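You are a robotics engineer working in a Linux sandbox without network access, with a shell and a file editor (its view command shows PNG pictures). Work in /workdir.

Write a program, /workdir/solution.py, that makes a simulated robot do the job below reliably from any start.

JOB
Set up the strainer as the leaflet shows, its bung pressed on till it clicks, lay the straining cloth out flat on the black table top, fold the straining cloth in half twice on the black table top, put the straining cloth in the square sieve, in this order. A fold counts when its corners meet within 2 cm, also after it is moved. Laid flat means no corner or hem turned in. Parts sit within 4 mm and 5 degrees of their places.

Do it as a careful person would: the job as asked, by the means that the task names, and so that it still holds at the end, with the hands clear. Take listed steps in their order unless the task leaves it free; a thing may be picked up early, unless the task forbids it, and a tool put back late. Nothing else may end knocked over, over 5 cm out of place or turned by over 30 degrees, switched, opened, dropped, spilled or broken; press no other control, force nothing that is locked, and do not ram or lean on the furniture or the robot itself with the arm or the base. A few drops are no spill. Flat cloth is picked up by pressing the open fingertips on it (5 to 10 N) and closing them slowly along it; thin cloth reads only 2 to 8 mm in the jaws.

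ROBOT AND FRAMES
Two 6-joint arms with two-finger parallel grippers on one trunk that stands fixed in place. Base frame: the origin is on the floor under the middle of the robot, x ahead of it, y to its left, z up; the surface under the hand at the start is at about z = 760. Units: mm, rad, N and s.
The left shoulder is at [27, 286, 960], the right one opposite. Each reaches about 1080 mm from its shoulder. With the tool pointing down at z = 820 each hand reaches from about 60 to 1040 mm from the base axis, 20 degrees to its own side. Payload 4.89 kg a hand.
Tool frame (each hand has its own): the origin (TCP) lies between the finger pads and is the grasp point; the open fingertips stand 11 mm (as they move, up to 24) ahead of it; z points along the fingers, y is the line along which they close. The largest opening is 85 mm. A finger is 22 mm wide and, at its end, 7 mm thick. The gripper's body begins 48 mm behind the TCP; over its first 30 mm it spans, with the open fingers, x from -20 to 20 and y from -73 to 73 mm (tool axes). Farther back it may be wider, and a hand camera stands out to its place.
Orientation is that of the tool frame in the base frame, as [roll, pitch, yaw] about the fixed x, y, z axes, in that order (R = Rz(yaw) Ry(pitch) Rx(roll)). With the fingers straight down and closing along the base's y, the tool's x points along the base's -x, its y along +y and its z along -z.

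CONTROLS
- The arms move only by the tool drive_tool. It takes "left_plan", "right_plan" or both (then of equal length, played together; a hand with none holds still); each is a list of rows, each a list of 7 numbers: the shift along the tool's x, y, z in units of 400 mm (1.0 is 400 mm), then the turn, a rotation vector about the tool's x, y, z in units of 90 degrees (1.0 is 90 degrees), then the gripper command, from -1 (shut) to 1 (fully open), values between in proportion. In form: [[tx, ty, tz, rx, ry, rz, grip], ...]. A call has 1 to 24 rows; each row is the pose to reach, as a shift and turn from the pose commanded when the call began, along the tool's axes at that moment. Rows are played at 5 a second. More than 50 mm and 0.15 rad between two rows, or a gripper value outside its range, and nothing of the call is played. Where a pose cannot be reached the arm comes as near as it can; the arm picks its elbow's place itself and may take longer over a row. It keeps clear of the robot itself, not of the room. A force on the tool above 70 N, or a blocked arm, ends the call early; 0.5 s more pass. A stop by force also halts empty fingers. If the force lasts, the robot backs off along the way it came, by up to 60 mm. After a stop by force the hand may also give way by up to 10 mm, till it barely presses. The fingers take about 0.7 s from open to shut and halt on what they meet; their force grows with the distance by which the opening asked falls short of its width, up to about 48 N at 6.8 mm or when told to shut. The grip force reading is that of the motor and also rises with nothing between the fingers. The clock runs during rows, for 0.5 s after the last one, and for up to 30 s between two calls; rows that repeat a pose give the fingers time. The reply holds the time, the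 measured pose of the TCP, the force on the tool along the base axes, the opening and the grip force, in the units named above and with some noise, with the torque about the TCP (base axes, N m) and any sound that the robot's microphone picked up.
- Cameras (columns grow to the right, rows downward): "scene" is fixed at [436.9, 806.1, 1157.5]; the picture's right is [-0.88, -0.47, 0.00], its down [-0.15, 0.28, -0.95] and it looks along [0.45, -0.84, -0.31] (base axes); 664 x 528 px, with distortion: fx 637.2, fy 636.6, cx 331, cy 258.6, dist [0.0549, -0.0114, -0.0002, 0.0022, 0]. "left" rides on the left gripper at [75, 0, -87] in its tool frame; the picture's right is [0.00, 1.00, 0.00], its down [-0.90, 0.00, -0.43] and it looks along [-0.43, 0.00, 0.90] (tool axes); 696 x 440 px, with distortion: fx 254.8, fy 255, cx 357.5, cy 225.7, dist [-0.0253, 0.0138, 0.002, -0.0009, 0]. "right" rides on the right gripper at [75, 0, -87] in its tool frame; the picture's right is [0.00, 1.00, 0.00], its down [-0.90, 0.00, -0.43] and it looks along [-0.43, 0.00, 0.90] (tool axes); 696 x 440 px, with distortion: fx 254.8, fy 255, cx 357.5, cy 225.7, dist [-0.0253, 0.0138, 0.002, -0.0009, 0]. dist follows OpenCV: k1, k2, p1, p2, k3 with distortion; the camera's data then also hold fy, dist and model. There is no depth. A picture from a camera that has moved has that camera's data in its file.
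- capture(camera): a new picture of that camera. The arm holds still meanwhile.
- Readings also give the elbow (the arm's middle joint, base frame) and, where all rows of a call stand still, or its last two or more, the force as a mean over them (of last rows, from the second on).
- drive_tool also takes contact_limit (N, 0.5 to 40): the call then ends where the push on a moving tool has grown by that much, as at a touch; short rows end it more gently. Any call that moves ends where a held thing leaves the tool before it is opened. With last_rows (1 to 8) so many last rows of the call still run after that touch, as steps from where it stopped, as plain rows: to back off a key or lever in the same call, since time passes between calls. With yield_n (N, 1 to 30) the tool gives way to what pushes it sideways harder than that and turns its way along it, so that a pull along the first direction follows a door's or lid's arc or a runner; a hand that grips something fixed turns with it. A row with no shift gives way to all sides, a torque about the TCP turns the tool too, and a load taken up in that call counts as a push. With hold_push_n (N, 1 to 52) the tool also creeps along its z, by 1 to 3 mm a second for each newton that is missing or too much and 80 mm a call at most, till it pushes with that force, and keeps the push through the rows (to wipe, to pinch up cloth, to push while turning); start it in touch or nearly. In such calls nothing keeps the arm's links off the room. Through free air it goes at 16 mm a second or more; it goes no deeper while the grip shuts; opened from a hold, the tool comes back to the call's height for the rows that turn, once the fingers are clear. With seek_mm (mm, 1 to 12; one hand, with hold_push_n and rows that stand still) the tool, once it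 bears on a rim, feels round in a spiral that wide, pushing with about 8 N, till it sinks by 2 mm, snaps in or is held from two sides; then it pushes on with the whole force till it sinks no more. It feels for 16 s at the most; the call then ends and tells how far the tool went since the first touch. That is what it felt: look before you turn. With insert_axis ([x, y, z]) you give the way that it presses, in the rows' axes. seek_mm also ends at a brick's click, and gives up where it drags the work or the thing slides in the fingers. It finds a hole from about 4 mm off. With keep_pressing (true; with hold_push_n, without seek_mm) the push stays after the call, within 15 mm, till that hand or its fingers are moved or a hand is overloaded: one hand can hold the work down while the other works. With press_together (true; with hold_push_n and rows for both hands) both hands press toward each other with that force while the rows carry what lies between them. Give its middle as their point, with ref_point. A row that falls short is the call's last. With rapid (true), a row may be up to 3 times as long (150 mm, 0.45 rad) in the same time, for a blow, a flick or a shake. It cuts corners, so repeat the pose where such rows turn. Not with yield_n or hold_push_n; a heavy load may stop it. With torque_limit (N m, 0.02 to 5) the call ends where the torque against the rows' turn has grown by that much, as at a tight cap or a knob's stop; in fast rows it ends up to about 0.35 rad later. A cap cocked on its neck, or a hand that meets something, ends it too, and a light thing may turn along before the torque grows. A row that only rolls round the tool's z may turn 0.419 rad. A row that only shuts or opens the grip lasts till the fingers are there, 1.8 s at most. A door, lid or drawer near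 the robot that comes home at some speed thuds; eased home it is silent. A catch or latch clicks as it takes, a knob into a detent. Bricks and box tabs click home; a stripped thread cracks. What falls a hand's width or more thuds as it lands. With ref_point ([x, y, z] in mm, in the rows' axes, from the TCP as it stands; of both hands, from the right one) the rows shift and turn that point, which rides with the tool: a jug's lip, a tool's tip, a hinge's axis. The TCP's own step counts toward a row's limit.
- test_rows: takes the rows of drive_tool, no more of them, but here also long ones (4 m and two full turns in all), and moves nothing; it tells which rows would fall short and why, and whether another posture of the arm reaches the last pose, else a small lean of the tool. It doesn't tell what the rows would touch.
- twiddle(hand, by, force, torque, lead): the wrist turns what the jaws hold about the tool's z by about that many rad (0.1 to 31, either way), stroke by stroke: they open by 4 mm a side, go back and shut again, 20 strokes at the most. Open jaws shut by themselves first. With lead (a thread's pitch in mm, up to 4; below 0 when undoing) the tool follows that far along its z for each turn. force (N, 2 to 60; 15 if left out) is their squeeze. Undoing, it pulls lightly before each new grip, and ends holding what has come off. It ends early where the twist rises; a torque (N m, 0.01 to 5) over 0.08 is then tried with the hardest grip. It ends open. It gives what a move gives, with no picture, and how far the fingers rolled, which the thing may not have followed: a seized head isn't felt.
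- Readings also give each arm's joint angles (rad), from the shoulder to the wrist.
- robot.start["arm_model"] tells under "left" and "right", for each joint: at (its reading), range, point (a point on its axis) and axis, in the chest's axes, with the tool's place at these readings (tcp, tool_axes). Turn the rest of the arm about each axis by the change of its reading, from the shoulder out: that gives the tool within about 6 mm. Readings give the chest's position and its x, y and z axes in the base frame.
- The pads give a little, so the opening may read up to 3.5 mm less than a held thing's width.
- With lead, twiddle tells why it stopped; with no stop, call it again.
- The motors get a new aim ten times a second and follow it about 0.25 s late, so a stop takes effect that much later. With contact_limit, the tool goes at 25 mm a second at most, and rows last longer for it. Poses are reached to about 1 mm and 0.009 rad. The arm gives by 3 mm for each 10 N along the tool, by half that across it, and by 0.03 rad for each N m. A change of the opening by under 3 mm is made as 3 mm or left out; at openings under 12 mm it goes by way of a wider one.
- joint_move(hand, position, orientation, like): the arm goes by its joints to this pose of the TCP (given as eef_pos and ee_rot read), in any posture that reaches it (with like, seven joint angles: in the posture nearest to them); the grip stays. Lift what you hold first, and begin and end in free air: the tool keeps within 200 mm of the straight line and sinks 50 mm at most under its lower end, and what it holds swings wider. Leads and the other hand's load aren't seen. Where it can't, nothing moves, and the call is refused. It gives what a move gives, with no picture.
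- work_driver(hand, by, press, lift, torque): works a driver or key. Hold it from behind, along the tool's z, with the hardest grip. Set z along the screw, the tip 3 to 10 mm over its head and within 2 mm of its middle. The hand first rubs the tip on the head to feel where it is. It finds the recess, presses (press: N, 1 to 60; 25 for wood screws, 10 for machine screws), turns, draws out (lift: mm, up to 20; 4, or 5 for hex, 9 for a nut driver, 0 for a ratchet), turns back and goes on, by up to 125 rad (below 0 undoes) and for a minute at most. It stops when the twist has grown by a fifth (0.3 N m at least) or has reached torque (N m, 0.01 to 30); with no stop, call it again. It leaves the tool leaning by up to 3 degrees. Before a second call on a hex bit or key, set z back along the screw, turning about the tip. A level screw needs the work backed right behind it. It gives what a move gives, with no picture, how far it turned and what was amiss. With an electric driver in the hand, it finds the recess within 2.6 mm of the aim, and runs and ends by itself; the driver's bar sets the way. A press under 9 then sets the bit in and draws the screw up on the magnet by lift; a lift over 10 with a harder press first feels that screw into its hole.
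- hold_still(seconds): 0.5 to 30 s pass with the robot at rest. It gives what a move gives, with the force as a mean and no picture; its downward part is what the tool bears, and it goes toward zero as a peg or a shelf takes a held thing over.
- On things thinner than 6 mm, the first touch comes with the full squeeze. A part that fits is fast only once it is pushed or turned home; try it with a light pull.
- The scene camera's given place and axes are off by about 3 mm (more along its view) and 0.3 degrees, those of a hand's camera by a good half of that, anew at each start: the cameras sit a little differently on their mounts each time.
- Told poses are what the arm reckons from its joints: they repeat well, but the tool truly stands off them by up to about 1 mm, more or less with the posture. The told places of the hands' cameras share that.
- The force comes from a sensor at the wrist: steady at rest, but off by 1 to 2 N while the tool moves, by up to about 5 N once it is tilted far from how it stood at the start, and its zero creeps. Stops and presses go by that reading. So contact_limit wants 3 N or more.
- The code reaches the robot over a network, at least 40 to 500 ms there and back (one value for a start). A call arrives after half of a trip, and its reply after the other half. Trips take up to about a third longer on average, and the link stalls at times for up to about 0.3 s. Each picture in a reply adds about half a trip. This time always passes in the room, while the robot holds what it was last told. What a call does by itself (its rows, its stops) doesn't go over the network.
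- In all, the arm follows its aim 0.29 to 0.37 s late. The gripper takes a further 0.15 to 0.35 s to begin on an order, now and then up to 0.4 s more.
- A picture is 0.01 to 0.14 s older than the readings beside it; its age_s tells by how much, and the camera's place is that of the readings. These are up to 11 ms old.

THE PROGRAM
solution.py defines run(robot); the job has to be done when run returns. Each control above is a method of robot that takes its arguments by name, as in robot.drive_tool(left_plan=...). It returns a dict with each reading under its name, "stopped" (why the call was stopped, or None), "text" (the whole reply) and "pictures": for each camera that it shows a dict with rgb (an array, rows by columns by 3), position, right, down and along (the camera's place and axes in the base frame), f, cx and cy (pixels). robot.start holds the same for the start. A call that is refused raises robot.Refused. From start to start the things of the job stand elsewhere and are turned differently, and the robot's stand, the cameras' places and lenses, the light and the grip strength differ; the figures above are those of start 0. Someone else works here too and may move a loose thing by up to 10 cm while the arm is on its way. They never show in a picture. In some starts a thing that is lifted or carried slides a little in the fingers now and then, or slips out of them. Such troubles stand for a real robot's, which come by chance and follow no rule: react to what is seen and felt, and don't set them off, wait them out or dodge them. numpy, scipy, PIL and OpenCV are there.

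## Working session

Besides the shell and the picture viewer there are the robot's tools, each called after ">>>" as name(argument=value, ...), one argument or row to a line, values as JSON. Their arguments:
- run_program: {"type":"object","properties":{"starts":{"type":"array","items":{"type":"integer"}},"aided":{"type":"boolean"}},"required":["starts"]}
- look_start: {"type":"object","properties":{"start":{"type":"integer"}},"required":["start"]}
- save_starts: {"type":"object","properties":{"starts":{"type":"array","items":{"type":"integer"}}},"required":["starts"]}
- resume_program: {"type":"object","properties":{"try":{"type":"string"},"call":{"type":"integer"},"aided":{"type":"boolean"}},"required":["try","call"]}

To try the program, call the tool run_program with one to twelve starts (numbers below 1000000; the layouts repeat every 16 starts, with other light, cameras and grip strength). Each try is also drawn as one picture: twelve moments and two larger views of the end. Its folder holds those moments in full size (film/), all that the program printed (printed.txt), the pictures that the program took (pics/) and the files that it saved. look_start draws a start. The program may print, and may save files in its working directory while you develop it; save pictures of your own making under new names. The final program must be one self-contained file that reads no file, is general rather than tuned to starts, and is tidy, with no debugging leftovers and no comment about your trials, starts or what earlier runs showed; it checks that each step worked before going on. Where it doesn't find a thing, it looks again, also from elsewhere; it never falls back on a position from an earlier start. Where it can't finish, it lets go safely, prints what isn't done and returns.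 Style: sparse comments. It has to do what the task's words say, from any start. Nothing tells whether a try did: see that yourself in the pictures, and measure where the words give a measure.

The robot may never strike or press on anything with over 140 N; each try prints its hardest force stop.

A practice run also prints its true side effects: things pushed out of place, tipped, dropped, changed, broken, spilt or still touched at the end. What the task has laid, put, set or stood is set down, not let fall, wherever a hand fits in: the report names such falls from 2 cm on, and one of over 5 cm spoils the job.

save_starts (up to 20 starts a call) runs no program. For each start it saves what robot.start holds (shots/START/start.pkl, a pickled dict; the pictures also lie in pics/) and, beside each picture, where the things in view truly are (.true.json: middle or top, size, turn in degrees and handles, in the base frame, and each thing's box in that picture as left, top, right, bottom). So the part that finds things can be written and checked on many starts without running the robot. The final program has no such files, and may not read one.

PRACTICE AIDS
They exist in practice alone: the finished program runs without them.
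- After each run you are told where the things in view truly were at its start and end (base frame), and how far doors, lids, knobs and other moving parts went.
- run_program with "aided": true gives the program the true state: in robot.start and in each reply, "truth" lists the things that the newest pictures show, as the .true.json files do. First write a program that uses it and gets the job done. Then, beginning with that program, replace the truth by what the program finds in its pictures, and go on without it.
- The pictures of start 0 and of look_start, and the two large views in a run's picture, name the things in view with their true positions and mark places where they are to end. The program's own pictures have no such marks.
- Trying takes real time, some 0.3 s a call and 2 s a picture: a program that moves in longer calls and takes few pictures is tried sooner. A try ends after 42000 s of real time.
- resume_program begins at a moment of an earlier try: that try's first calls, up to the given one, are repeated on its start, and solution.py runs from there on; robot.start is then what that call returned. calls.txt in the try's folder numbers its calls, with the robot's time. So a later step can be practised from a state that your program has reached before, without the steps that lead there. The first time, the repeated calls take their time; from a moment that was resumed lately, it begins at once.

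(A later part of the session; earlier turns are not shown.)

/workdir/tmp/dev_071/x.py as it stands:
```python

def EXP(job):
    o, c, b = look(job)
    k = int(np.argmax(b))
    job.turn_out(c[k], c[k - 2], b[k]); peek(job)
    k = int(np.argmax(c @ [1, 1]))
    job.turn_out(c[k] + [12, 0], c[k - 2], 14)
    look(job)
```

```bash
cd /workdir; sed -n 1,420p dev/h_cloth.py
```

```text
# ---------------------------------------------------------------- the cloth

def on_tips(tip, R, opening=0.0):
    """The tool's position with the lowest edge of its fingertips at the height of tip, about that point."""
    return tip - R[:, 2] * tip_length(opening) + UP * (11 * abs(R[2, 0]) + (8 + opening / 2) * abs(R[2, 1]))


@dataclass
class Spot:
    """Where to pinch. The fingers close across the ridge, and the one on the side of still stays in place."""

    place: np.ndarray
    ridge: np.ndarray
    opening: float
    hem: np.ndarray = None
    still: np.ndarray = None
    cost: float = 0.0
    slant: np.ndarray = (0.0, 0.0, 0.0)
    hand: str = None


@dataclass
class Runway:
    """Where the cloth's middle is to lie, the direction in which it is drawn there, and the hands' last lean."""

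    score: float
    centre: np.ndarray
    way: np.ndarray
    lean: float


class Job(Strainer):
    """Spreads the cloth, folds it twice and lays it in the sieve."""

    def __init__(self, robot):
        super().__init__(robot)
        self.folds = self.setbacks = self.near_misses = self.stalls = 0
        self.smoothed = self.widest = self.allowance = 0.0
        self.held, self.brushed = [], False
        self.spots, self.stills = {}, {}
        self.crease, self.near_sieve = np.zeros(3), False
        self.rng = np.random.default_rng(0)
        self.cloth = np.array([600.0, 50.0, TABLE])

    # ------------------------------------------------------------ looking

    def outline_in(self, views):
        zones = [self.table.zone(v, ("board",)) for v in views]
        outline = Outline.find(views, zones, [cloth_mask(v, zone) for v, zone in zip(views, zones)], self.cloth)
        if outline is not None:
            self.cloth = at(outline.middle, TABLE)
            self.table.mark("cloth", outline.points, CLOTH_HEAP)
        return outline

    def see_cloth(self):
        """The cloth's outline from above, through both hands' cameras."""
        arms = self.arms
        for attempt in range(4):
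            aim = self.cloth
            poses = {h: arms.eye_pose(h, aim + [0, s * 115, 0], 0.0, 440, 95) for h, s in zip(HANDS, (1, -1))}
            poses = {h: pose or arms.home(h) for h, pose in poses.items()}
            arms.move_all({h: arms.route(h, *pose, 85.0) for h, pose in poses.items()})
            _S["tag"] = "see"
            outline = self.outline_in([arms.look(h) for h in HANDS])
            if outline is None:
                self.cloth = np.array([600.0, 50.0, TABLE])
                self.outline_in(self.overview(self.rng.uniform(-40, 40)))
            elif not outline.cut.any() or norm(self.cloth - aim) < 30 or attempt == 3:
                return outline
        raise Mishap("the cloth can't be seen on the table")

    # ------------------------------------------------------------ moves

    def ground(self, q):
        board = morph(self.table.things["board"][0], cv2.MORPH_DILATE, 8)
        return TABLE + RAIL_HEIGHT * float(self.table.grid.value(board, q)[0])

    def poses_over(self, hand, spot, heights):
        arms, points = self.arms, gripper_points(spot.opening)
        place = spot.place + UP * (self.ground(spot.place) - TABLE)
        for flip, lean in itertools.product((0, np.pi), (0, 0.15, 0.3, -0.15, -0.3)):
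            R = turn(spot.slant) @ down(bearing(spot.ridge) + flip, lean)
            p = on_tips(place, R, spot.opening)
            if arms.slack(hand, p, R) > 0 and arms.clearance(p, R, points, heights) > -1:
                strain = abs(wrap(heading_of(R) - arms.azimuth(hand, p, R))) + 3 * abs(lean) + norm((p - arms.base[hand])[:2]) / 50
                yield hand, p, R, spot, spot.cost + strain + 5 * (spot.hand == OTHER[hand])

    def reach_for(self, *plans, hands=HANDS, within=()):
        """Brings the hands over the cloth by the first plan that works. A plan gives each hand some spots to choose from."""
        arms = self.arms
        heights = self.table.heights(("cloth", "board", *within), 8)
        for plan in plans:
            options = [option for order in itertools.permutations(hands, len(plan)) for option in itertools.product(*(
                [pose for spot in spots for pose in self.poses_over(hand, spot, heights)] for hand, spots in zip(order, plan)))]
            costs = [sum(cost for *_, cost in option) + self.rng.normal() * self.setbacks for option in options]
            for option in (options[k] for k in np.argsort(costs)[:300]):
                poses = {hand: (p, R) for hand, p, R, *_ in option}
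                if len(poses) == 1:
                    arms.give_way(OTHER[option[0][0]], option[0][1])
                if arms.gap({hand: (p + self.shift(spot, R, spot.opening), R) for hand, p, R, spot, _ in option}) < ARM_GAP:
                    continue
                ways = {hand: arms.route(hand, p + UP * 60, R, spot.opening) for hand, p, R, spot, _ in option}
                if arms.reaches({hand: way + [(poses[hand][0] + UP * 10,)] for hand, way in ways.items()}):
                    log("plan", [k for k, q in enumerate(plans) if q is plan], [(hand, spot.place[:2].round(), spot.cost) for hand, _, _, spot, _ in option])
                    arms.move_all(ways)
                    self.spots = {hand: spot for hand, _, _, spot, _ in option}
                    self.stills = {hand: R.T @ self.shift(spot, R, 1) for hand, _, R, spot, _ in option}
                    return poses
        raise Mishap("no way to reach the cloth")

    @staticmethod
    def shift(spot, R, closed):
        """How the hand moves while the fingers close by so much."""
        return np.zeros(3) if spot.still is None else R[:, 1] * np.sign(R[:, 1] @ spot.still) * closed / 2

    def touch(self, poses):
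        self.arms.move_all({h: [(p + UP * 14, R)] for h, (p, R) in poses.items()}, 25.0)
        self.arms.move_all({h: [(p - UP * 8, R)] for h, (p, R) in poses.items()}, 4.0, contact_limit=4)

    def press(self, openings, force):
        """Runs each hand's fingers through some openings while their tips bear on the cloth."""
        arms, paths = self.arms, {}
        for hand, steps in openings.items():
            p, R = arms.pos(hand), arms.rot(hand)
            closed = steps[0] - np.r_[steps[0], steps[:-1]]
            # Rows that don't move would each wait for the fingers.
            paths[hand] = [(p + R @ self.stills[hand] * closed[k] + R[:, 0] * 0.3 * (k % 2) * (k < len(steps) - 2), R, opening)
                           for k, opening in enumerate(steps)]
        arms.play(paths, hold_push_n=force)

    def pinch(self, poses, layers=1):
        """On two layers the fingers close gently to the end and shut only in the air, or the inner one is squeezed out."""
        arms = self.arms
        self.touch(poses)
        for _ in range(4):
            first = {h: min(self.spots[h].opening, round(arms.width(h) + 2)) for h in poses}
            closing = [85] * 4 + list(np.arange(max(first.values()) - 4, 12.5, -4))
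            try:
                for steps in [closing + [0] * 5] if layers == 1 else [closing + [14], [14, 9, 9], [9, 5, 5]]:
                    self.press({h: np.minimum(steps, first[h] * (first[h] > 12)) for h in poses}, 7)
                arms.move_all({h: [(arms.pos(h) + UP * 10,)] for h in poses})
                break
            except Slipped:
                continue
        if layers > 1:
            log("gentle", [(h, arms.width(h)) for h in poses], peek(self, "pinched"))
            arms.move_all({h: [(arms.pos(h) + UP * 40,)] for h in poses}, 15.0)
            arms.play({h: [(arms.pos(h), arms.rot(h), 0.0)] * 3 for h in poses})
        log("pinched", [(h, arms.width(h)) for h in poses])
        if not all(arms.holds(h) and arms.width(h) > (layers - 1) * TWO_LAYERS for h in poses):
            self.unpinch(poses)
            raise Mishap("the fingers didn't get hold of the cloth")

    def check_hold(self, hands):
        if not all(self.arms.holds(h) for h in hands):
            raise Slipped("the cloth isn't in the fingers")

    def unpinch(self, hands, force=4):
        """Sets a pinch down and opens it along the table, which takes its pleat out."""
        arms = self.arms
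        widest = {h: max(self.spots[h].opening + 4, 44) for h in hands}
        opening = np.arange(13, max(widest.values()), 4.0)
        with suppress(Slipped):
            arms.move_all({h: [(on_tips(at(arms.tip(h), TABLE - 12), arms.rot(h)),)] for h in hands}, 4.0, contact_limit=4)
            self.press({h: np.minimum([0] * 3 + list(opening) + [85] * 3, widest[h]) for h in hands}, force)
        if min(arms.width(h) for h in hands) < 40:
            arms.play({h: [(arms.pos(h), arms.rot(h), widest[h])] * 3 for h in hands})
        arms.move_all({h: [(arms.pos(h) + UP * 70,)] for h in hands}, 15.0)

    def runways(self, size, lead_in, yaws, near=(520.0, 30.0), leans=(0.0,)):
        """Places for laying down a rectangle, the best first."""
        table, grid = self.table, self.table.grid
        free = table.room(("cloth",)).astype(np.float32)
        tall = table.heights(("cloth", "board"), 10) > TABLE
        unsafe = tall | ~table.top & (grid.xy[..., 0] > table.edge + 20)
        cost = 0.05 * np.linalg.norm(grid.xy - near, axis=2)
        half = norm(size) / 2 + max(lead_in, 50) + grid.step
        window = Grid((-half, -half), (half, half), grid.step)

        def share(mask, ahead, yaw, length, width):
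            kernel = window.polygon(square(toward(yaw) * ahead, yaw, length, width))
            return cv2.filter2D(mask.astype(np.float32), -1, kernel / kernel.sum())

        found = []
        for k, yaw in enumerate(yaws):
            body = window.polygon(square((0, 0), yaw, *size)).astype(np.uint8)
            score = np.minimum(cv2.erode(free, body), 45) - 600 * share(free == 0, 0, yaw, *size) - cost - 2 * k
            score -= 60 * share(unsafe, -(size[0] + lead_in) / 2, yaw, lead_in, size[1])
            score -= 200 * share(tall, size[0] / 2 - 20, yaw, 90, size[1] + 40) + 900 * share(tall, 0, yaw, *size)
            for lean in leans:
                wrists = square(toward(yaw) * (size[0] / 2 - 14 + 266 * np.sin(lean)), yaw, 0, size[1] - 50)
                room = np.min([np.linalg.norm(grid.xy + w - base[:2], axis=2) for w in wrists[1:3] for base in self.arms.base.values()], 0)
                total = score - 3 * np.maximum(BODY_CLEAR + 12 - room, 0) - 70 * (leans[0] - lean)
                for _ in range(6):
                    cell = np.unravel_index(np.argmax(total), grid.shape)
                    found.append(Runway(total[cell], at(grid.place(cell), TABLE), toward(yaw), lean))
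                    total[np.linalg.norm(grid.xy - grid.place(cell), axis=2) < 18] = -np.inf
        return sorted(found, key=lambda runway: -runway.score)

    def apart(self, tips, uprights, lean=0.0):
        """Poses on these fingertips, leaning away from each other by so much."""
        poses = {}
        for hand in HANDS:
            R = turn(np.cross(UP, unit(at(tips[hand] - tips[OTHER[hand]], 0))) * lean) @ uprights[hand]
            poses[hand] = on_tips(tips[hand], R), R
        return poses

    def spaced(self, stages):
        """Waypoints through stages of (fingertips, rotations), with the least lean that keeps the arms apart."""
        for lean in (0, 0.1, 0.2, 0.3, 0.4):
            poses = [self.apart(*stage, lean) for stage in stages]
            if min(self.arms.gap(pose) for pose in poses) > ARM_GAP:
                break
        return {hand: [pose[hand] for pose in poses] for hand in HANDS}

    def hang_pair(self, start, way, most):
        """Lifts the cloth to hang from both hands at start, taut and across the way. Returns their grips."""
        arms = self.arms
        span = norm(arms.tip("left") - arms.tip("right")) - 8
        middle = (arms.tip("left") + arms.tip("right")) / 2
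        line = unit(at(arms.tip("left") - arms.tip("right"), 0))
        across = np.cross(UP, way) * np.sign(np.cross(UP, way)[1])
        swing = wrap(bearing(across) - bearing(line))
        swings = {}
        for h, s in zip(HANDS, (1, -1)):
            now, there = arms.azimuth(h, arms.pos(h), arms.rot(h)), arms.azimuth(h, start + s * across * 100, down())
            twist = wrap(heading_of(arms.rot(h)) - now) + wrap(now - there)
            swings[h] = np.clip(twist + swing + wrap(bearing(-s * line) - bearing(self.spots[h].hem)), -2.6, 2.6) - twist

        def stage(carried, lifted, turned, span):
            centre = at(middle + (start - middle) * carried, middle[2] + (start[2] - middle[2]) * lifted)
            return ({h: centre + s * turn(UP * swing * turned) @ line * span / 2 for h, s in zip(HANDS, (1, -1))},
                    {h: down(heading_of(arms.rot(h)) + swings[h] * turned) for h in HANDS})

        early = np.interp(middle[0] - start[0], [100, 250], [0, 0.4])
        shares = (early, 0.6, 0), (0.5, 0.8, 0.25), (0.7, 1, 0.5), (0.85, 1, 0.75), (1, 1, 1)
        taut = stage(1, 1, 1, max(most, span + 20))
        ways = self.spaced([stage(*share, span) for share in shares] + [taut])
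        arms.move_all({h: way[:-1] for h, way in ways.items()}, 20.0)
        self.check_hold(HANDS)
        arms.move_all({h: way[-1:] for h, way in ways.items()}, 3.0, contact_limit=3.5)
        span = norm(arms.tip("left") - arms.tip("right")) - 6
        log("span", span)
        peek(self, "hang")
        return {h: (s * across * span / 2, taut[1][h]) for h, s in zip(HANDS, (1, -1))}

    @staticmethod
    def swing(hang):
        """Stages (behind its end, height) of a lay that swings the cloth back first, so that no hem is tucked under."""
        back, top = 0.73 * hang + 98, 1.1 * hang + 21
        return [(0.46 * hang + 36, top), (back, top), (back, top), (back - 105, top - 85),
                (0.45 * hang - 30, 0.75 * hang - 68), (0.15 * hang + 12, 0.2 * hang), (0, 5)]

    @staticmethod
    def over_edge(hang, edge):
        """Stages of a lay that draws the cloth in over the table's edge, which lies so far behind its end."""
        return [(edge - 170, hang + 26), (edge + 45, hang + 26), (edge + 45, hang - 80), (edge - 150, 95), (55, 42), (0, 5)]

    def lay(self, grips, runways, lead, stages, first_lean, rapid=True):
        """Lays the hanging cloth on the best runway along which the hands stay clear of things. They end so far beyond its middle."""
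        arms = self.arms
        heights = self.table.heights(("cloth",), 6)
        points = {h: np.vstack([gripper_points(0), gripper_points(46) + self.stills[h] * 46]) for h in HANDS}
        heights[heights <= TABLE] -= 20
        for scale, runway in sorted(itertools.product((1, 0.85, 0.7), runways), key=lambda o: -o[1].score - 250 * o[0]):
            end, steps = runway.centre + runway.way * lead, stages(runway)
            spin = turn(UP * wrap(bearing(runway.way) - bearing(runways[0].way)))
            leans = np.interp(range(len(steps)), [2, len(steps) - 1], [first_lean, runway.lean])
            ways = self.spaced([({h: end - runway.way * behind + UP * height + spin @ offset * scale for h, (offset, _) in grips.items()},
                                 {h: turn(np.cross(UP, runway.way) * lean) @ spin @ R for h, (_, R) in grips.items()})
                                for (behind, height), lean in zip(steps, leans)])
            if all(min(arms.clearance(*pose, points[h], heights) for pose in way) > 0 and arms.slack(h, *way[-1]) > -4
                   for h, way in ways.items()):
                break
        else:
            raise Mishap("no room to lay the cloth down")
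        log("lay", end[:2].round(), runway.way[:2], scale, round(runways[0].score - runway.score), runway.lean)
        self.cloth, self.crease = runway.centre, runway.way
        arms.move_all({hand: way[:1] for hand, way in ways.items()}, 20.0)
        arms.rest(1.0)
        self.check_hold(HANDS)
        if rapid:
            arms.play(arms.rows({hand: way[1:-1] for hand, way in ways.items()}, 149.0, 0.44), rapid=True)
        else:
            arms.move_all({hand: way[1:-1] for hand, way in ways.items()}, 16.0)
        arms.move_all({hand: way[-1:] for hand, way in ways.items()}, 12.0)
        self.check_hold(HANDS)

    def draw_out(self, hand):
        """Draws the cloth out long from one hand, which brings a corner out at its far end."""
        arms = self.arms
        arms.move(OTHER[hand], at(arms.pos(OTHER[hand]), max(arms.pos(OTHER[hand])[2], TABLE + 150)), opening=50.0)
        arms.park(OTHER[hand])
        side = 1 if hand == "left" else -1
        runway = self.runways((440, 200), 110, side * np.radians([120, 140, 100, 160, 80, 60]))[0]
        self.cloth, way = runway.centre, runway.way
        end, path = self.cloth + way * 170, []
        for behind, height, lean in ((490, 430, 0.8), (360, 350, 0.8), (32, 26, 0), (0, 6, 0)):
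            R = turn(np.cross(UP, way) * lean) @ down(bearing(-way))
            path.append((on_tips(end - way * behind + UP * height, R), R))
        arms.move(hand, at((2 * arms.pos(hand) + path[0][0]) / 3, max(arms.pos(hand)[2], TABLE + 280)), step=25.0)
        arms.move_all({hand: path[:1]}, 25.0)
        self.check_hold([hand])
        arms.move_all({hand: path[1:]}, 18.0)
        self.unpinch([hand])

    def put_cloth_down(self):
        arms = self.arms
        hands = [h for h in HANDS if arms.holds(h)]
        if len(hands) == 1:
            self.draw_out(hands[0])
        elif hands:
            middle = (arms.tip("left") + arms.tip("right")) / 2
            offsets = {h: at(arms.tip(h) - middle, 0) for h in hands}
            self.cloth = self.runways(2 * np.abs(offsets["left"][:2]) + 160, 10, [0.0], middle[:2])[0].centre
            arms.move_all({h: [(at(arms.pos(h) + self.cloth - middle, arms.pos(h)[2]),),
                               (on_tips(self.cloth + offsets[h] + UP * 20, arms.rot(h)),)] for h in hands}, 20.0)
            self.unpinch(hands)

    def recover(self):
        if self.sieve is not None:
            self.setbacks += 1
            try:
                self.arms.rest()
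                self.put_cloth_down()
            except Mishap as mishap:
                print("while setting the cloth down:", mishap)
        super().recover()

    # ------------------------------------------------------------ spreading

    def corner_spots(self, corner, held, hand, shallow):
        """Pinches at a corner with their ridge along one of its hems, where the cloth folds most readily.

        A shallow pinch takes only the layer that juts out farthest."""
        hem, side = corner.hems[held], corner.hems[1 - held]
        deep = np.interp(corner.quality, [0.1, 0.4], [5, 0]) + min(self.setbacks, 2) * 3
        tip = at(corner.tip, TABLE)
        if shallow:
            return [Spot(tip + hem * 30 + side * 1, side, 36, hem, hem, hand=hand)]
        return [Spot(tip + hem * (25 + deep) + side * (14 + deep), side, 36 + deep, hem, hem, hand=hand),
                Spot(tip + hem * (20 + deep) + side * (25 + deep), hem, 38 + deep, hem, cost=4, hand=hand)]

    def hem_spots(self, corner, hem):
        """Pinches at a corner and near the end of a stretch of the outline that begins there."""
        middle, d = fit_line(hem[-22:-4])
        side = np.array([-d[1], d[0]]) * np.sign(cross(hem[12] - hem[0], corner.inward))
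        first = at(corner.tip, TABLE) + corner.inward * 30
        second = at(middle + d * max(0, 150 - norm(middle - corner.tip)) + side * 22, TABLE)
        line = unit(second - first)
        return [[Spot(first, line, 38, line)], [Spot(second, -line, 38, -line)]]

    def lay_sheet(self, inward):
        """Lays out what both hands have pinched, drawing it toward the robot or away from it."""
        yaws = np.pi * inward + np.radians([0, 8, -8, 16, -16, 25, -25])
        near = (520.0 if inward else self.table.edge + 230, 30.0)
        runways = self.runways((CLOTH_SIDE, CLOTH_SIDE), 80 if inward else 150, yaws, near)
        best, lead, hang = runways[0], CLOTH_SIDE / 2 - 14, CLOTH_SIDE - 18

        def stages(runway):
            return self.swing(hang) if inward else self.over_edge(hang, lead + (runway.centre[0] - self.table.edge) / runway.way[0])

        behind, height = stages(best)[0]
        grips = self.hang_pair(best.centre + best.way * (lead - behind) + UP * height, best.way, 420)
        hang += np.clip(0.4 * (205 - 2 * norm(grips["left"][0])), 0, 50)
        self.lay(grips, runways, lead, stages, 0.3 if inward else 0.5, inward)
        tips = {h: self.arms.tip(h) for h in HANDS}
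        self.held = [tips[h] + unit(tips[h] - tips[OTHER[h]]) * 30 for h in HANDS]
        self.brushed = not inward
        self.unpinch(HANDS)

    def lift_off(self):
        self.arms.move_all({h: [(self.arms.pos(h) + UP * 12,), (self.arms.pos(h) + UP * 50, None, 20.0)] for h in HANDS}, 10.0)

    def smooth(self, corners):
        """Strokes opposite corners apart with the fingertips."""
        arms = self.arms
        for a, b in ((corners[0], corners[2]), (corners[1], corners[3])):
            d = at(unit(b - a), 0)
            pull = np.clip((CLOTH_SIDE * np.sqrt(2) - norm(b - a)) / 2 + 4, 6, 18)
            poses = self.reach_for([[Spot(at(q, TABLE) + e * 32, d, 0.0)] for q, e in ((a, d), (b, -d))])
            self.touch(poses)
            outward = {h: unit(at(arms.pos(h) - arms.pos(OTHER[h]), 0)) for h in HANDS}
            arms.play({h: [(arms.pos(h) + outward[h] * x, arms.rot(h), 0.0) for x in np.r_[0, 0, np.arange(0, pull + 1, 3)]]
                       for h in HANDS}, hold_push_n=4)
            self.lift_off()

    def turn_out(self, corner, opposite, depth):
        """One hand pins the cloth. The other sweeps just over it, turns back a tip folded in so deep, and pats its crease."""
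        arms = self.arms
        d = at(unit(corner - opposite), 0)
        start = Spot(at(corner, TABLE) - d * (2 * depth + 26), np.cross(UP, d), 0.0)
        pins = [Spot(at(opposite, TABLE) + d * x, ridge, 0.0) for x in (60, 120) for ridge in (d, start.ridge)]
        self.touch(self.reach_for([[start], pins]))
        hand = next(h for h in HANDS if self.spots[h] is start)
        p, pin = arms.pos(hand), arms.pos(OTHER[hand]) - UP * 1.2
        stops = [(p + d * x + UP * z,) for x, z in ((0, 2.5), (depth + 31, 2.5), (depth + 31, -1.5), (depth + 31, -1.5))]
        arms.move_all({hand: stops, OTHER[hand]: [(pin,)] * len(stops)}, 5.0)
        self.lift_off()

    def best_pair(self, outline, corners):
        """The two corners most likely to be the ends of one hem, anticlockwise, and how likely that is.

        A hem from which the cloth can be drawn over the table's edge is preferred, for that brushes out what is tucked under."""
        def merit(a, b):
            arc, sag = outline.between(a, b)
            shape = np.interp(norm(a.tip - b.tip), [120, 220, 325, 350], [0, 1, 1, 0]) * np.interp(sag, [14, 60], [1, 0.3])
            return shape * np.interp(arc, [180, 275, 298, 335, 380], [0.2, 0.35, 1, 1, 0.4]) * (a.quality + 0.06) * (b.quality + 0.06)

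        def preference(pair):
            return merit(*pair) * np.interp(unit(pair[1].tip - pair[0].tip)[1], [-0.6, -0.3], [0.3, 1])

        pair = max(((a, b) for a, b in itertools.permutations(corners, 2) if outline.steps(a, b) > 0), key=preference, default=None)
        return pair, merit(*pair) if pair else 0.0

    def spread(self, outline):
        """One round of work on a cloth that isn't flat yet. Rounds that gain nothing make the next ones try other ways."""
        corners, blunt, _ = outline.quad()
```

```bash
cd /workdir; sed -n 420,640p dev/h_cloth.py; cat dev/y_run.py dev/m18.py dev/x.py
```

```text
        corners, blunt, _ = outline.quad()
        shortest, area = side_lengths(corners).min(), outline.area / CLOTH_SIDE ** 2
        if shortest > max(272, self.smoothed + 4) and area > 0.86 and blunt.max() < 10.5:
            self.smoothed = shortest
            log("ACT smooth")
            return self.smooth(corners)
        k = int(np.argmax(blunt))
        if self.brushed and shortest > 295 and 8 < blunt[k] < 22 and corners[k, 0] < self.cloth[0]:
            self.brushed, self.allowance = False, 2.0
            log("ACT sweep")
            return self.turn_out(corners[k], corners[k - 2], blunt[k])
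        found = outline.corners()
        if not found:
            raise Mishap("no corner of the cloth shows")
        if not self.widest - 0.2 < area < self.widest + 0.05:
            self.widest, self.stalls = area, 0
        elif not self.setbacks:
            self.widest, self.stalls = max(self.widest, area), self.stalls + 1
        doubled = self.stalls > 0 and area < 0.7
        for c in found:
            c.quality *= np.exp(self.rng.normal() * 0.15 * (1 + 3 * self.setbacks + min(self.stalls, 4)))
            if any(norm(c.tip - q[:2]) < 45 for q in self.held):
                c.quality *= 0.3 if doubled else 1 if self.stalls else 2
        self.smoothed, self.allowance, self.brushed = 0.0, 0.0, False

        pair, merit = self.best_pair(outline, found)
        corner, hem = max(((c, outline.hem(c, s)) for c in found for s in (1, -1)),
                          key=lambda o: o[0].quality * min(norm(o[1][-1] - o[0].tip), 240))
        log("corners", [(c.tip.astype(int).tolist(), round(c.quality, 2)) for c in found], merit, norm(hem[-1] - corner.tip))
        plans = []
        if merit > 0.03:
            shallow = doubled and not self.setbacks
            plans.append([self.corner_spots(c, k, HANDS[1 - k], shallow) for k, c in enumerate(pair)])
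        if corner.quality > 0.15 and norm(hem[-1] - corner.tip) > 110 + 25 * self.setbacks:
            plans.append(self.hem_spots(corner, hem))
        log("ACT", ("pair" if merit > 0.03 else "hem" if plans else "bulge") + f" st{self.stalls}", len(plans))
        corner = max(found, key=lambda c: (c.quality + 0.02) * norm(c.tip - outline.middle))
        plans += [self.hem_spots(corner, outline.to_bulge(corner, self.rng)) for _ in range(3)]
        single = [[Spot(at(c.tip, TABLE) + c.inward * 30, c.inward, 40, cost=-5 * c.quality) for c in found]]
        poses = self.reach_for(*([single] if self.stalls % 5 == 4 else plans + [single]))
        self.pinch(poses)
        self.held = []
        if len(poses) == 1:
            return self.draw_out(*poses)
        # Drawn toward the side on which its held hem lies, the cloth keeps the same face up.
        left, right = (self.spots[h].place[:2] for h in HANDS)
        self.lay_sheet(bool(cross(left - right, (left + right) / 2 - outline.points.mean(0)) > 0))

    # ------------------------------------------------------------ folding

    def fold(self, corners, k, opening):
        """Pinches the middles of sides k and k + 2, lifts the cloth so that it hangs doubled, and lays it down."""
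        arms = self.arms
        a, b = ((corners[i] + corners[(i + 1) % 4]) / 2 for i in (k, k + 2))
        d = at(unit(b - a), 0)
        self.pinch(self.reach_for([[Spot(at(q, TABLE) + e * 22, e, opening, e)] for q, e in ((a, d), (b, -d))]), self.folds + 1)
        yaws = np.pi + np.radians([0, 10, -10, 20, -20, -30])
        runways = self.runways((CLOTH_SIDE / 2 + 24, norm(b - a)), 60, yaws, (500.0, 60.0), (0.7, 0.55, 0.4, 0.25))
        best, lead = runways[0], CLOTH_SIDE / 4 - 0.38 * opening
        stages = self.swing(CLOTH_SIDE / 2 + 6 - opening / 2)
        grips = self.hang_pair(best.centre + best.way * (lead - stages[0][0]) + UP * stages[0][1], best.way, norm(b - a) - 20)
        self.folds += 1
        self.lay(grips, runways, lead, lambda runway: stages, 0.1)
        arms.play({h: [(arms.pos(h), arms.rot(h), x) for x in (14, 26, 26)] for h in HANDS})
        back = self.crease * (0.45 * opening + 8)
        arms.move_all({h: [(arms.pos(h) + back + UP * 12,), (arms.pos(h) + back + self.crease * 10 + UP * 85, R, 44.0)]
                       for h, (_, R) in grips.items()}, 12.0)

    # ------------------------------------------------------------ into the sieve

    def sieve_floor(self):
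        return self.sieve[:3] - UP * (SIEVE_HEIGHT - SIEVE_WALL)

    def check_sieve(self):
        """Follows a shift of the whole strainer, and seats the sieve anew if it has been unseated."""
        before, pose = self.sieve, self.measure_sieve("left", self.sieve)
        _S["x"] = self.pan; self.recheck_covered_pan(); self.set_pan(_S["x"])
        if norm(pose[:3] - before[:3]) > 1.5 or norm(pose[4:6]) > 0.025:
            self.set_pan(self.pan + np.r_[pose[:2] - before[:2], wrap(pose[3] - before[3], np.pi / 2)])
            self.recheck_covered_pan()
            self.sieve, self.sighting = None, pose
            self.persist("the sieve", self.fit_sieve_step, 8)

    def scoop(self, place, inward):
        """A fresh fold stands a little off the table. A slanted finger slides under it, and the jaws shut on its faces."""
        arms = self.arms
        ridge = np.cross(inward, UP)
        poses = self.reach_for(*([[Spot(place - inward * 6, ridge, 26, slant=ridge * slant)]] for slant in (0.9, 0.75, 0.6)), hands=["left"])
        self.touch(poses)
        arms.move("left", arms.pos("left") + UP * 0.8 + inward * (30 + 3 * self.setbacks), step=4.0)
        arms.play({"left": [(arms.pos("left") + inward * k / 2, arms.rot("left"), w) for k, w in enumerate((20, 14, 0, 0, 0))]})
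        log("pinched", arms.width("left"))
        self.check_hold(["left"])

    def way_into_sieve(self, heading):
        """A direction, near the heading, and poses that draw the hanging cloth in over the rim so that it trails out flat."""
        arms, options = self.arms, []
        heights = self.table.heights(("cloth", "sieve", "pan", "walls"), 25)
        points = np.vstack([gripper_points(30), box_corners((-80, 0, 80), (-20, 20), (165,))])
        stages = [(-135, 205, 0), (-135, 144, 0), (-60, 132, 0), (20, 74, 0), (52, 27, 0.15), (60, 11, 0.2)]
        for way in (toward(self.sieve[3] + k * np.pi / 2) for k in range(4)):
            swing, path = wrap(bearing(way) - heading), []
            for along, height, slant in stages:
                R = turn(np.cross(UP, way) * slant) @ down(heading_of(arms.rot("left")) + swing)
                path.append((on_tips(self.sieve_floor() + way * along + UP * height, R), R))
            slack = min(arms.slack("left", *pose) for pose in path)
            clear = min(arms.clearance(*pose, points, heights) for pose in path[:2])
            options.append((min(slack, 50) + min(clear, 0) - 10 * abs(swing), way, path))
        return max(options, key=lambda option: option[0])[1:]

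    def put_in_sieve(self, corners):
        arms = self.arms
        k = self.crease_side(corners)
        along = at(unit(corners[k] - corners[k - 1]), 0)
        inward = np.cross(UP, along)
        arms.park("right")
        self.scoop(at((corners[k - 1] + corners[k]) / 2, TABLE) + along * (0, 10, -10)[self.setbacks % 3], inward)
        peek(self, "scooped")
        self.near_sieve = True
        way, path = self.way_into_sieve(bearing(-inward))
        upright = down(heading_of(arms.rot("left")))
        arms.move("left", on_tips(arms.tip("left") + inward * 100 + UP * 175, upright), upright, step=12.0)
        peek(self, "lifted")
        arms.move_all({"left": [(at(arms.pos("left"), path[0][0][2]),), path[0]]}, 22.0)
        arms.rest(1.0)
        self.check_hold(["left"])
        arms.move_all({"left": path[1:]}, 10.0)
        self.check_hold(["left"])
        self.crease = way
        arms.play({"left": [(arms.pos("left") + way * 7, arms.rot("left"), 14.0)] * 3})
        arms.move("left", arms.pos("left") + UP * 80, step=8.0)

    def outline_in_sieve(self):
        """The outline of whatever cloth shows within the sieve's rim, or None."""
        _S["tag"] = "sieve"
        view = self.arms.inspect("left", self.sieve[:3], bearing(self.sieve[:3] - self.arms.base["left"]), 290, 75)
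        rim = np.c_[square(self.sieve, self.sieve[3], SIEVE_SIDE - 4), np.full(4, self.sieve[2])]
        zone = cv2.fillConvexPoly(np.zeros_like(view.clear), view.project(rim).astype(np.int32), 1) > 0
        pale = morph((view.tint(1) < 0.1) & (view.grey > 0.4 * np.percentile(view.grey[zone], 95)), cv2.MORPH_OPEN, 2)
        return Outline.find([view], [zone], [pale], self.sieve, self.sieve_floor()[2] + 6)

    def take_from_sieve(self, outline):
        offset = (outline.points.mean(0) - self.sieve[:2]) @ turn(UP * self.sieve[3])[:2, :2]
        spot = self.sieve_floor() + turn(UP * self.sieve[3]) @ at(np.clip(offset, -50, 50), 0)
        self.pinch(self.reach_for([[Spot(spot, toward(self.sieve[3]), 56)]], hands=["left"], within=("sieve", "pan", "walls")))
        self.arms.move("left", self.arms.pos("left") + UP * 330, step=20.0)
        self.put_cloth_down()

    # ------------------------------------------------------------ judging

    def is_flat(self, outline):
        """Whether the outline is the cloth's full square. Each near miss makes the test a little less strict."""
        corners, blunt, stray = outline.quad()
        lack, leeway = CLOTH_SIDE - side_lengths(corners).min(), min(self.near_misses, 2)
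        flat = (lack < 8 + leeway and blunt.max() < 7 + leeway + self.allowance and stray < 11
                and abs(outline.area / CLOTH_SIDE ** 2 - 1.015) < 0.04 and outline.cut.mean() < 0.15)
        self.near_misses += lack < 18 and not flat
        return flat

    def is_folded(self, outline):
        """Whether the outline has the size that the folds give. A layer that juts out makes it larger."""
        corners, blunt, stray = outline.quad()
        k = self.crease_side(corners)
        excess = np.roll(side_lengths(corners), 1 - k) - np.array([1 / self.folds, 0.5] * 2) * CLOTH_SIDE
        blunt = np.roll(blunt, 1 - k)
        return (-12 < excess.min() and excess[0::2].max() < 14 and excess[1::2].max() < 7 + 3 * self.folds
                and blunt[:2].max() < 18 and blunt[2:].max() < 12 and stray < 13 and outline.cut.mean() < 0.08)

    def crease_side(self, corners):
        """The last fold runs from corner k - 1 to corner k."""
        return max(range(4), key=lambda k: (corners[k - 1] + corners[k]) @ self.crease[:2])

    def cloth_step(self):
        if self.near_sieve:
            outline = self.outline_in_sieve()
            if outline is not None:
                log("in sieve", side_lengths(outline.quad()[0]).round(), outline.area / (CLOTH_SIDE / 2) ** 2, outline.cut.mean(), outline.quad()[1:])
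                if self.folds == 2 and self.is_folded(outline):
                    return True
                self.folds = 0
                self.take_from_sieve(outline)
            self.near_sieve = False
        outline = self.see_cloth()
        corners, blunt, stray = outline.quad()
        sides = side_lengths(corners)
        log("quad", corners.round().tolist(), sides.round(), blunt.round(), round(stray, 1), round(outline.area / CLOTH_SIDE ** 2, 3), outline.cut.mean())
        if self.is_flat(outline):
            log("ACT fold 1")
            along = np.abs(np.diff(corners, axis=0)[:2, 0])
            self.folds, self.smoothed, self.widest, self.held = 0, 0.0, 0.0, []
            self.fold(corners, int(along[1] > along[0]), 38)
        elif self.folds == 1 and self.is_folded(outline):
            log("ACT fold 2")
            self.fold(corners, int(sides[1] + sides[3] > sides[0] + sides[2]), 62)
            self.check_sieve()
        elif self.folds == 2 and self.setbacks < 4 and self.is_folded(outline):
            log("ACT transfer")
            self.put_in_sieve(corners)
        else:
            self.folds = 0
            self.spread(outline)
        self.setbacks = 0
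        return False

    def do_cloth(self):
        if "cloth" in self.table.things:
            self.cloth = at(self.table.grid.xy[self.table.things["cloth"][0]].mean(0), TABLE)
        self.persist("the cloth", self.cloth_step, CLOTH_ROUNDS)


def run(robot):
    job = Job(robot)
    steps = [("press the bung on", job.do_bung), ("seat the bars", job.do_bars), ("seat the sieve", job.do_sieve),
             ("spread the cloth, fold it twice and put it in the sieve", job.do_cloth)]
    try:
        while steps:
            steps[0][1]()
            del steps[0]
    except GiveUp as trouble:
        print(f"Stopped: {trouble}. Not done: {'; '.join(name for name, _ in steps)}.")
        job.recover()
    else:
        print("The job is done.")

def close(job, q, hand="left"):
    job.arms.park(OTHER[hand]); _S["tag"] = "close"
    job.arms.inspect(hand, at(q, TABLE), 0.0, 170, 70)

def look(job):
    o = job.see_cloth(); c, b, s = o.quad()
    log("quad", c.round().tolist(), side_lengths(c).round(), b.round(), round(s, 1), round(o.area / CLOTH_SIDE ** 2, 3), o.cut.mean())
    return o, c, b

def main(robot):
    job = resumed(robot)
    job.table.things.pop("cloth", None); job.cloth = np.array([520.0, 60.0, TABLE])
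    EXP(job)

RUN = int(re.search(r"(\d+)_start", os.getcwd()).group(1))
def state(job, tag):
    K = peek(job, str(tag)); a = job.arms
    log("RESULT", tag, [(round(a.width(h), 1), round(a.force(h)[2], 1), round(a.tip(h)[2] - TABLE, 1)) for h in HANDS], K.round().tolist(), np.linalg.norm(K - np.roll(K, -1, 0), axis=1).round())

def slanted(job, hand, place, inward, opening, slant):
    ridge = np.cross(inward, UP); heights = job.table.heights(("cloth", "board"), 8)
    spot = Spot(place + inward * (opening / 2 * np.cos(slant)), ridge, opening, slant=ridge * slant)
    opts = sorted(job.poses_over(hand, spot, heights), key=lambda o: o[-1])
    log("opts", [(round(heading_of(o[2]), 2), round(o[-1], 2), round(job.arms.gap({hand: o[1:3]}))) for o in opts])
    return opts[0][1:3]

def hand_pic(job, hand, tag):
    _S["tag"] = tag; job.arms.look(hand)

def EXP(job):
    arms = job.arms
    o, c, b = look(job)
    s = side_lengths(c); k = int(s[1] + s[3] > s[0] + s[2])
    a, b = sorted((at((c[i] + c[(i + 1) % 4]) / 2, TABLE) for i in (k, k + 2)), key=lambda q: q[0])
    d = unit(b - a)
    arms.park("left")
    poses = job.reach_for([[Spot(b - d * 75, d, 84)]], hands=["right"])
    job.touch(poses)
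    job.press({"right": np.array([84, 84, 84, 80, 76, 72, 68, 64, 60, 56, 56])}, 7); state(job, "arch")
    p, R = slanted(job, "left", b + d * 25, -d, 50, 0.9)
    arms.move_all({"left": arms.route("left", p + UP * 12 + d * 30, R, 50.0)})
    hand_pic(job, "left", "tunnel"); state(job, "near")
    hand_pic(job, "right", "r")
    arms.move("right", arms.pos("right") + UP * 60, step=10.0); state(job, "free")
    hand_pic(job, "left", "tunnel free"); hand_pic(job, "right", "r")
```

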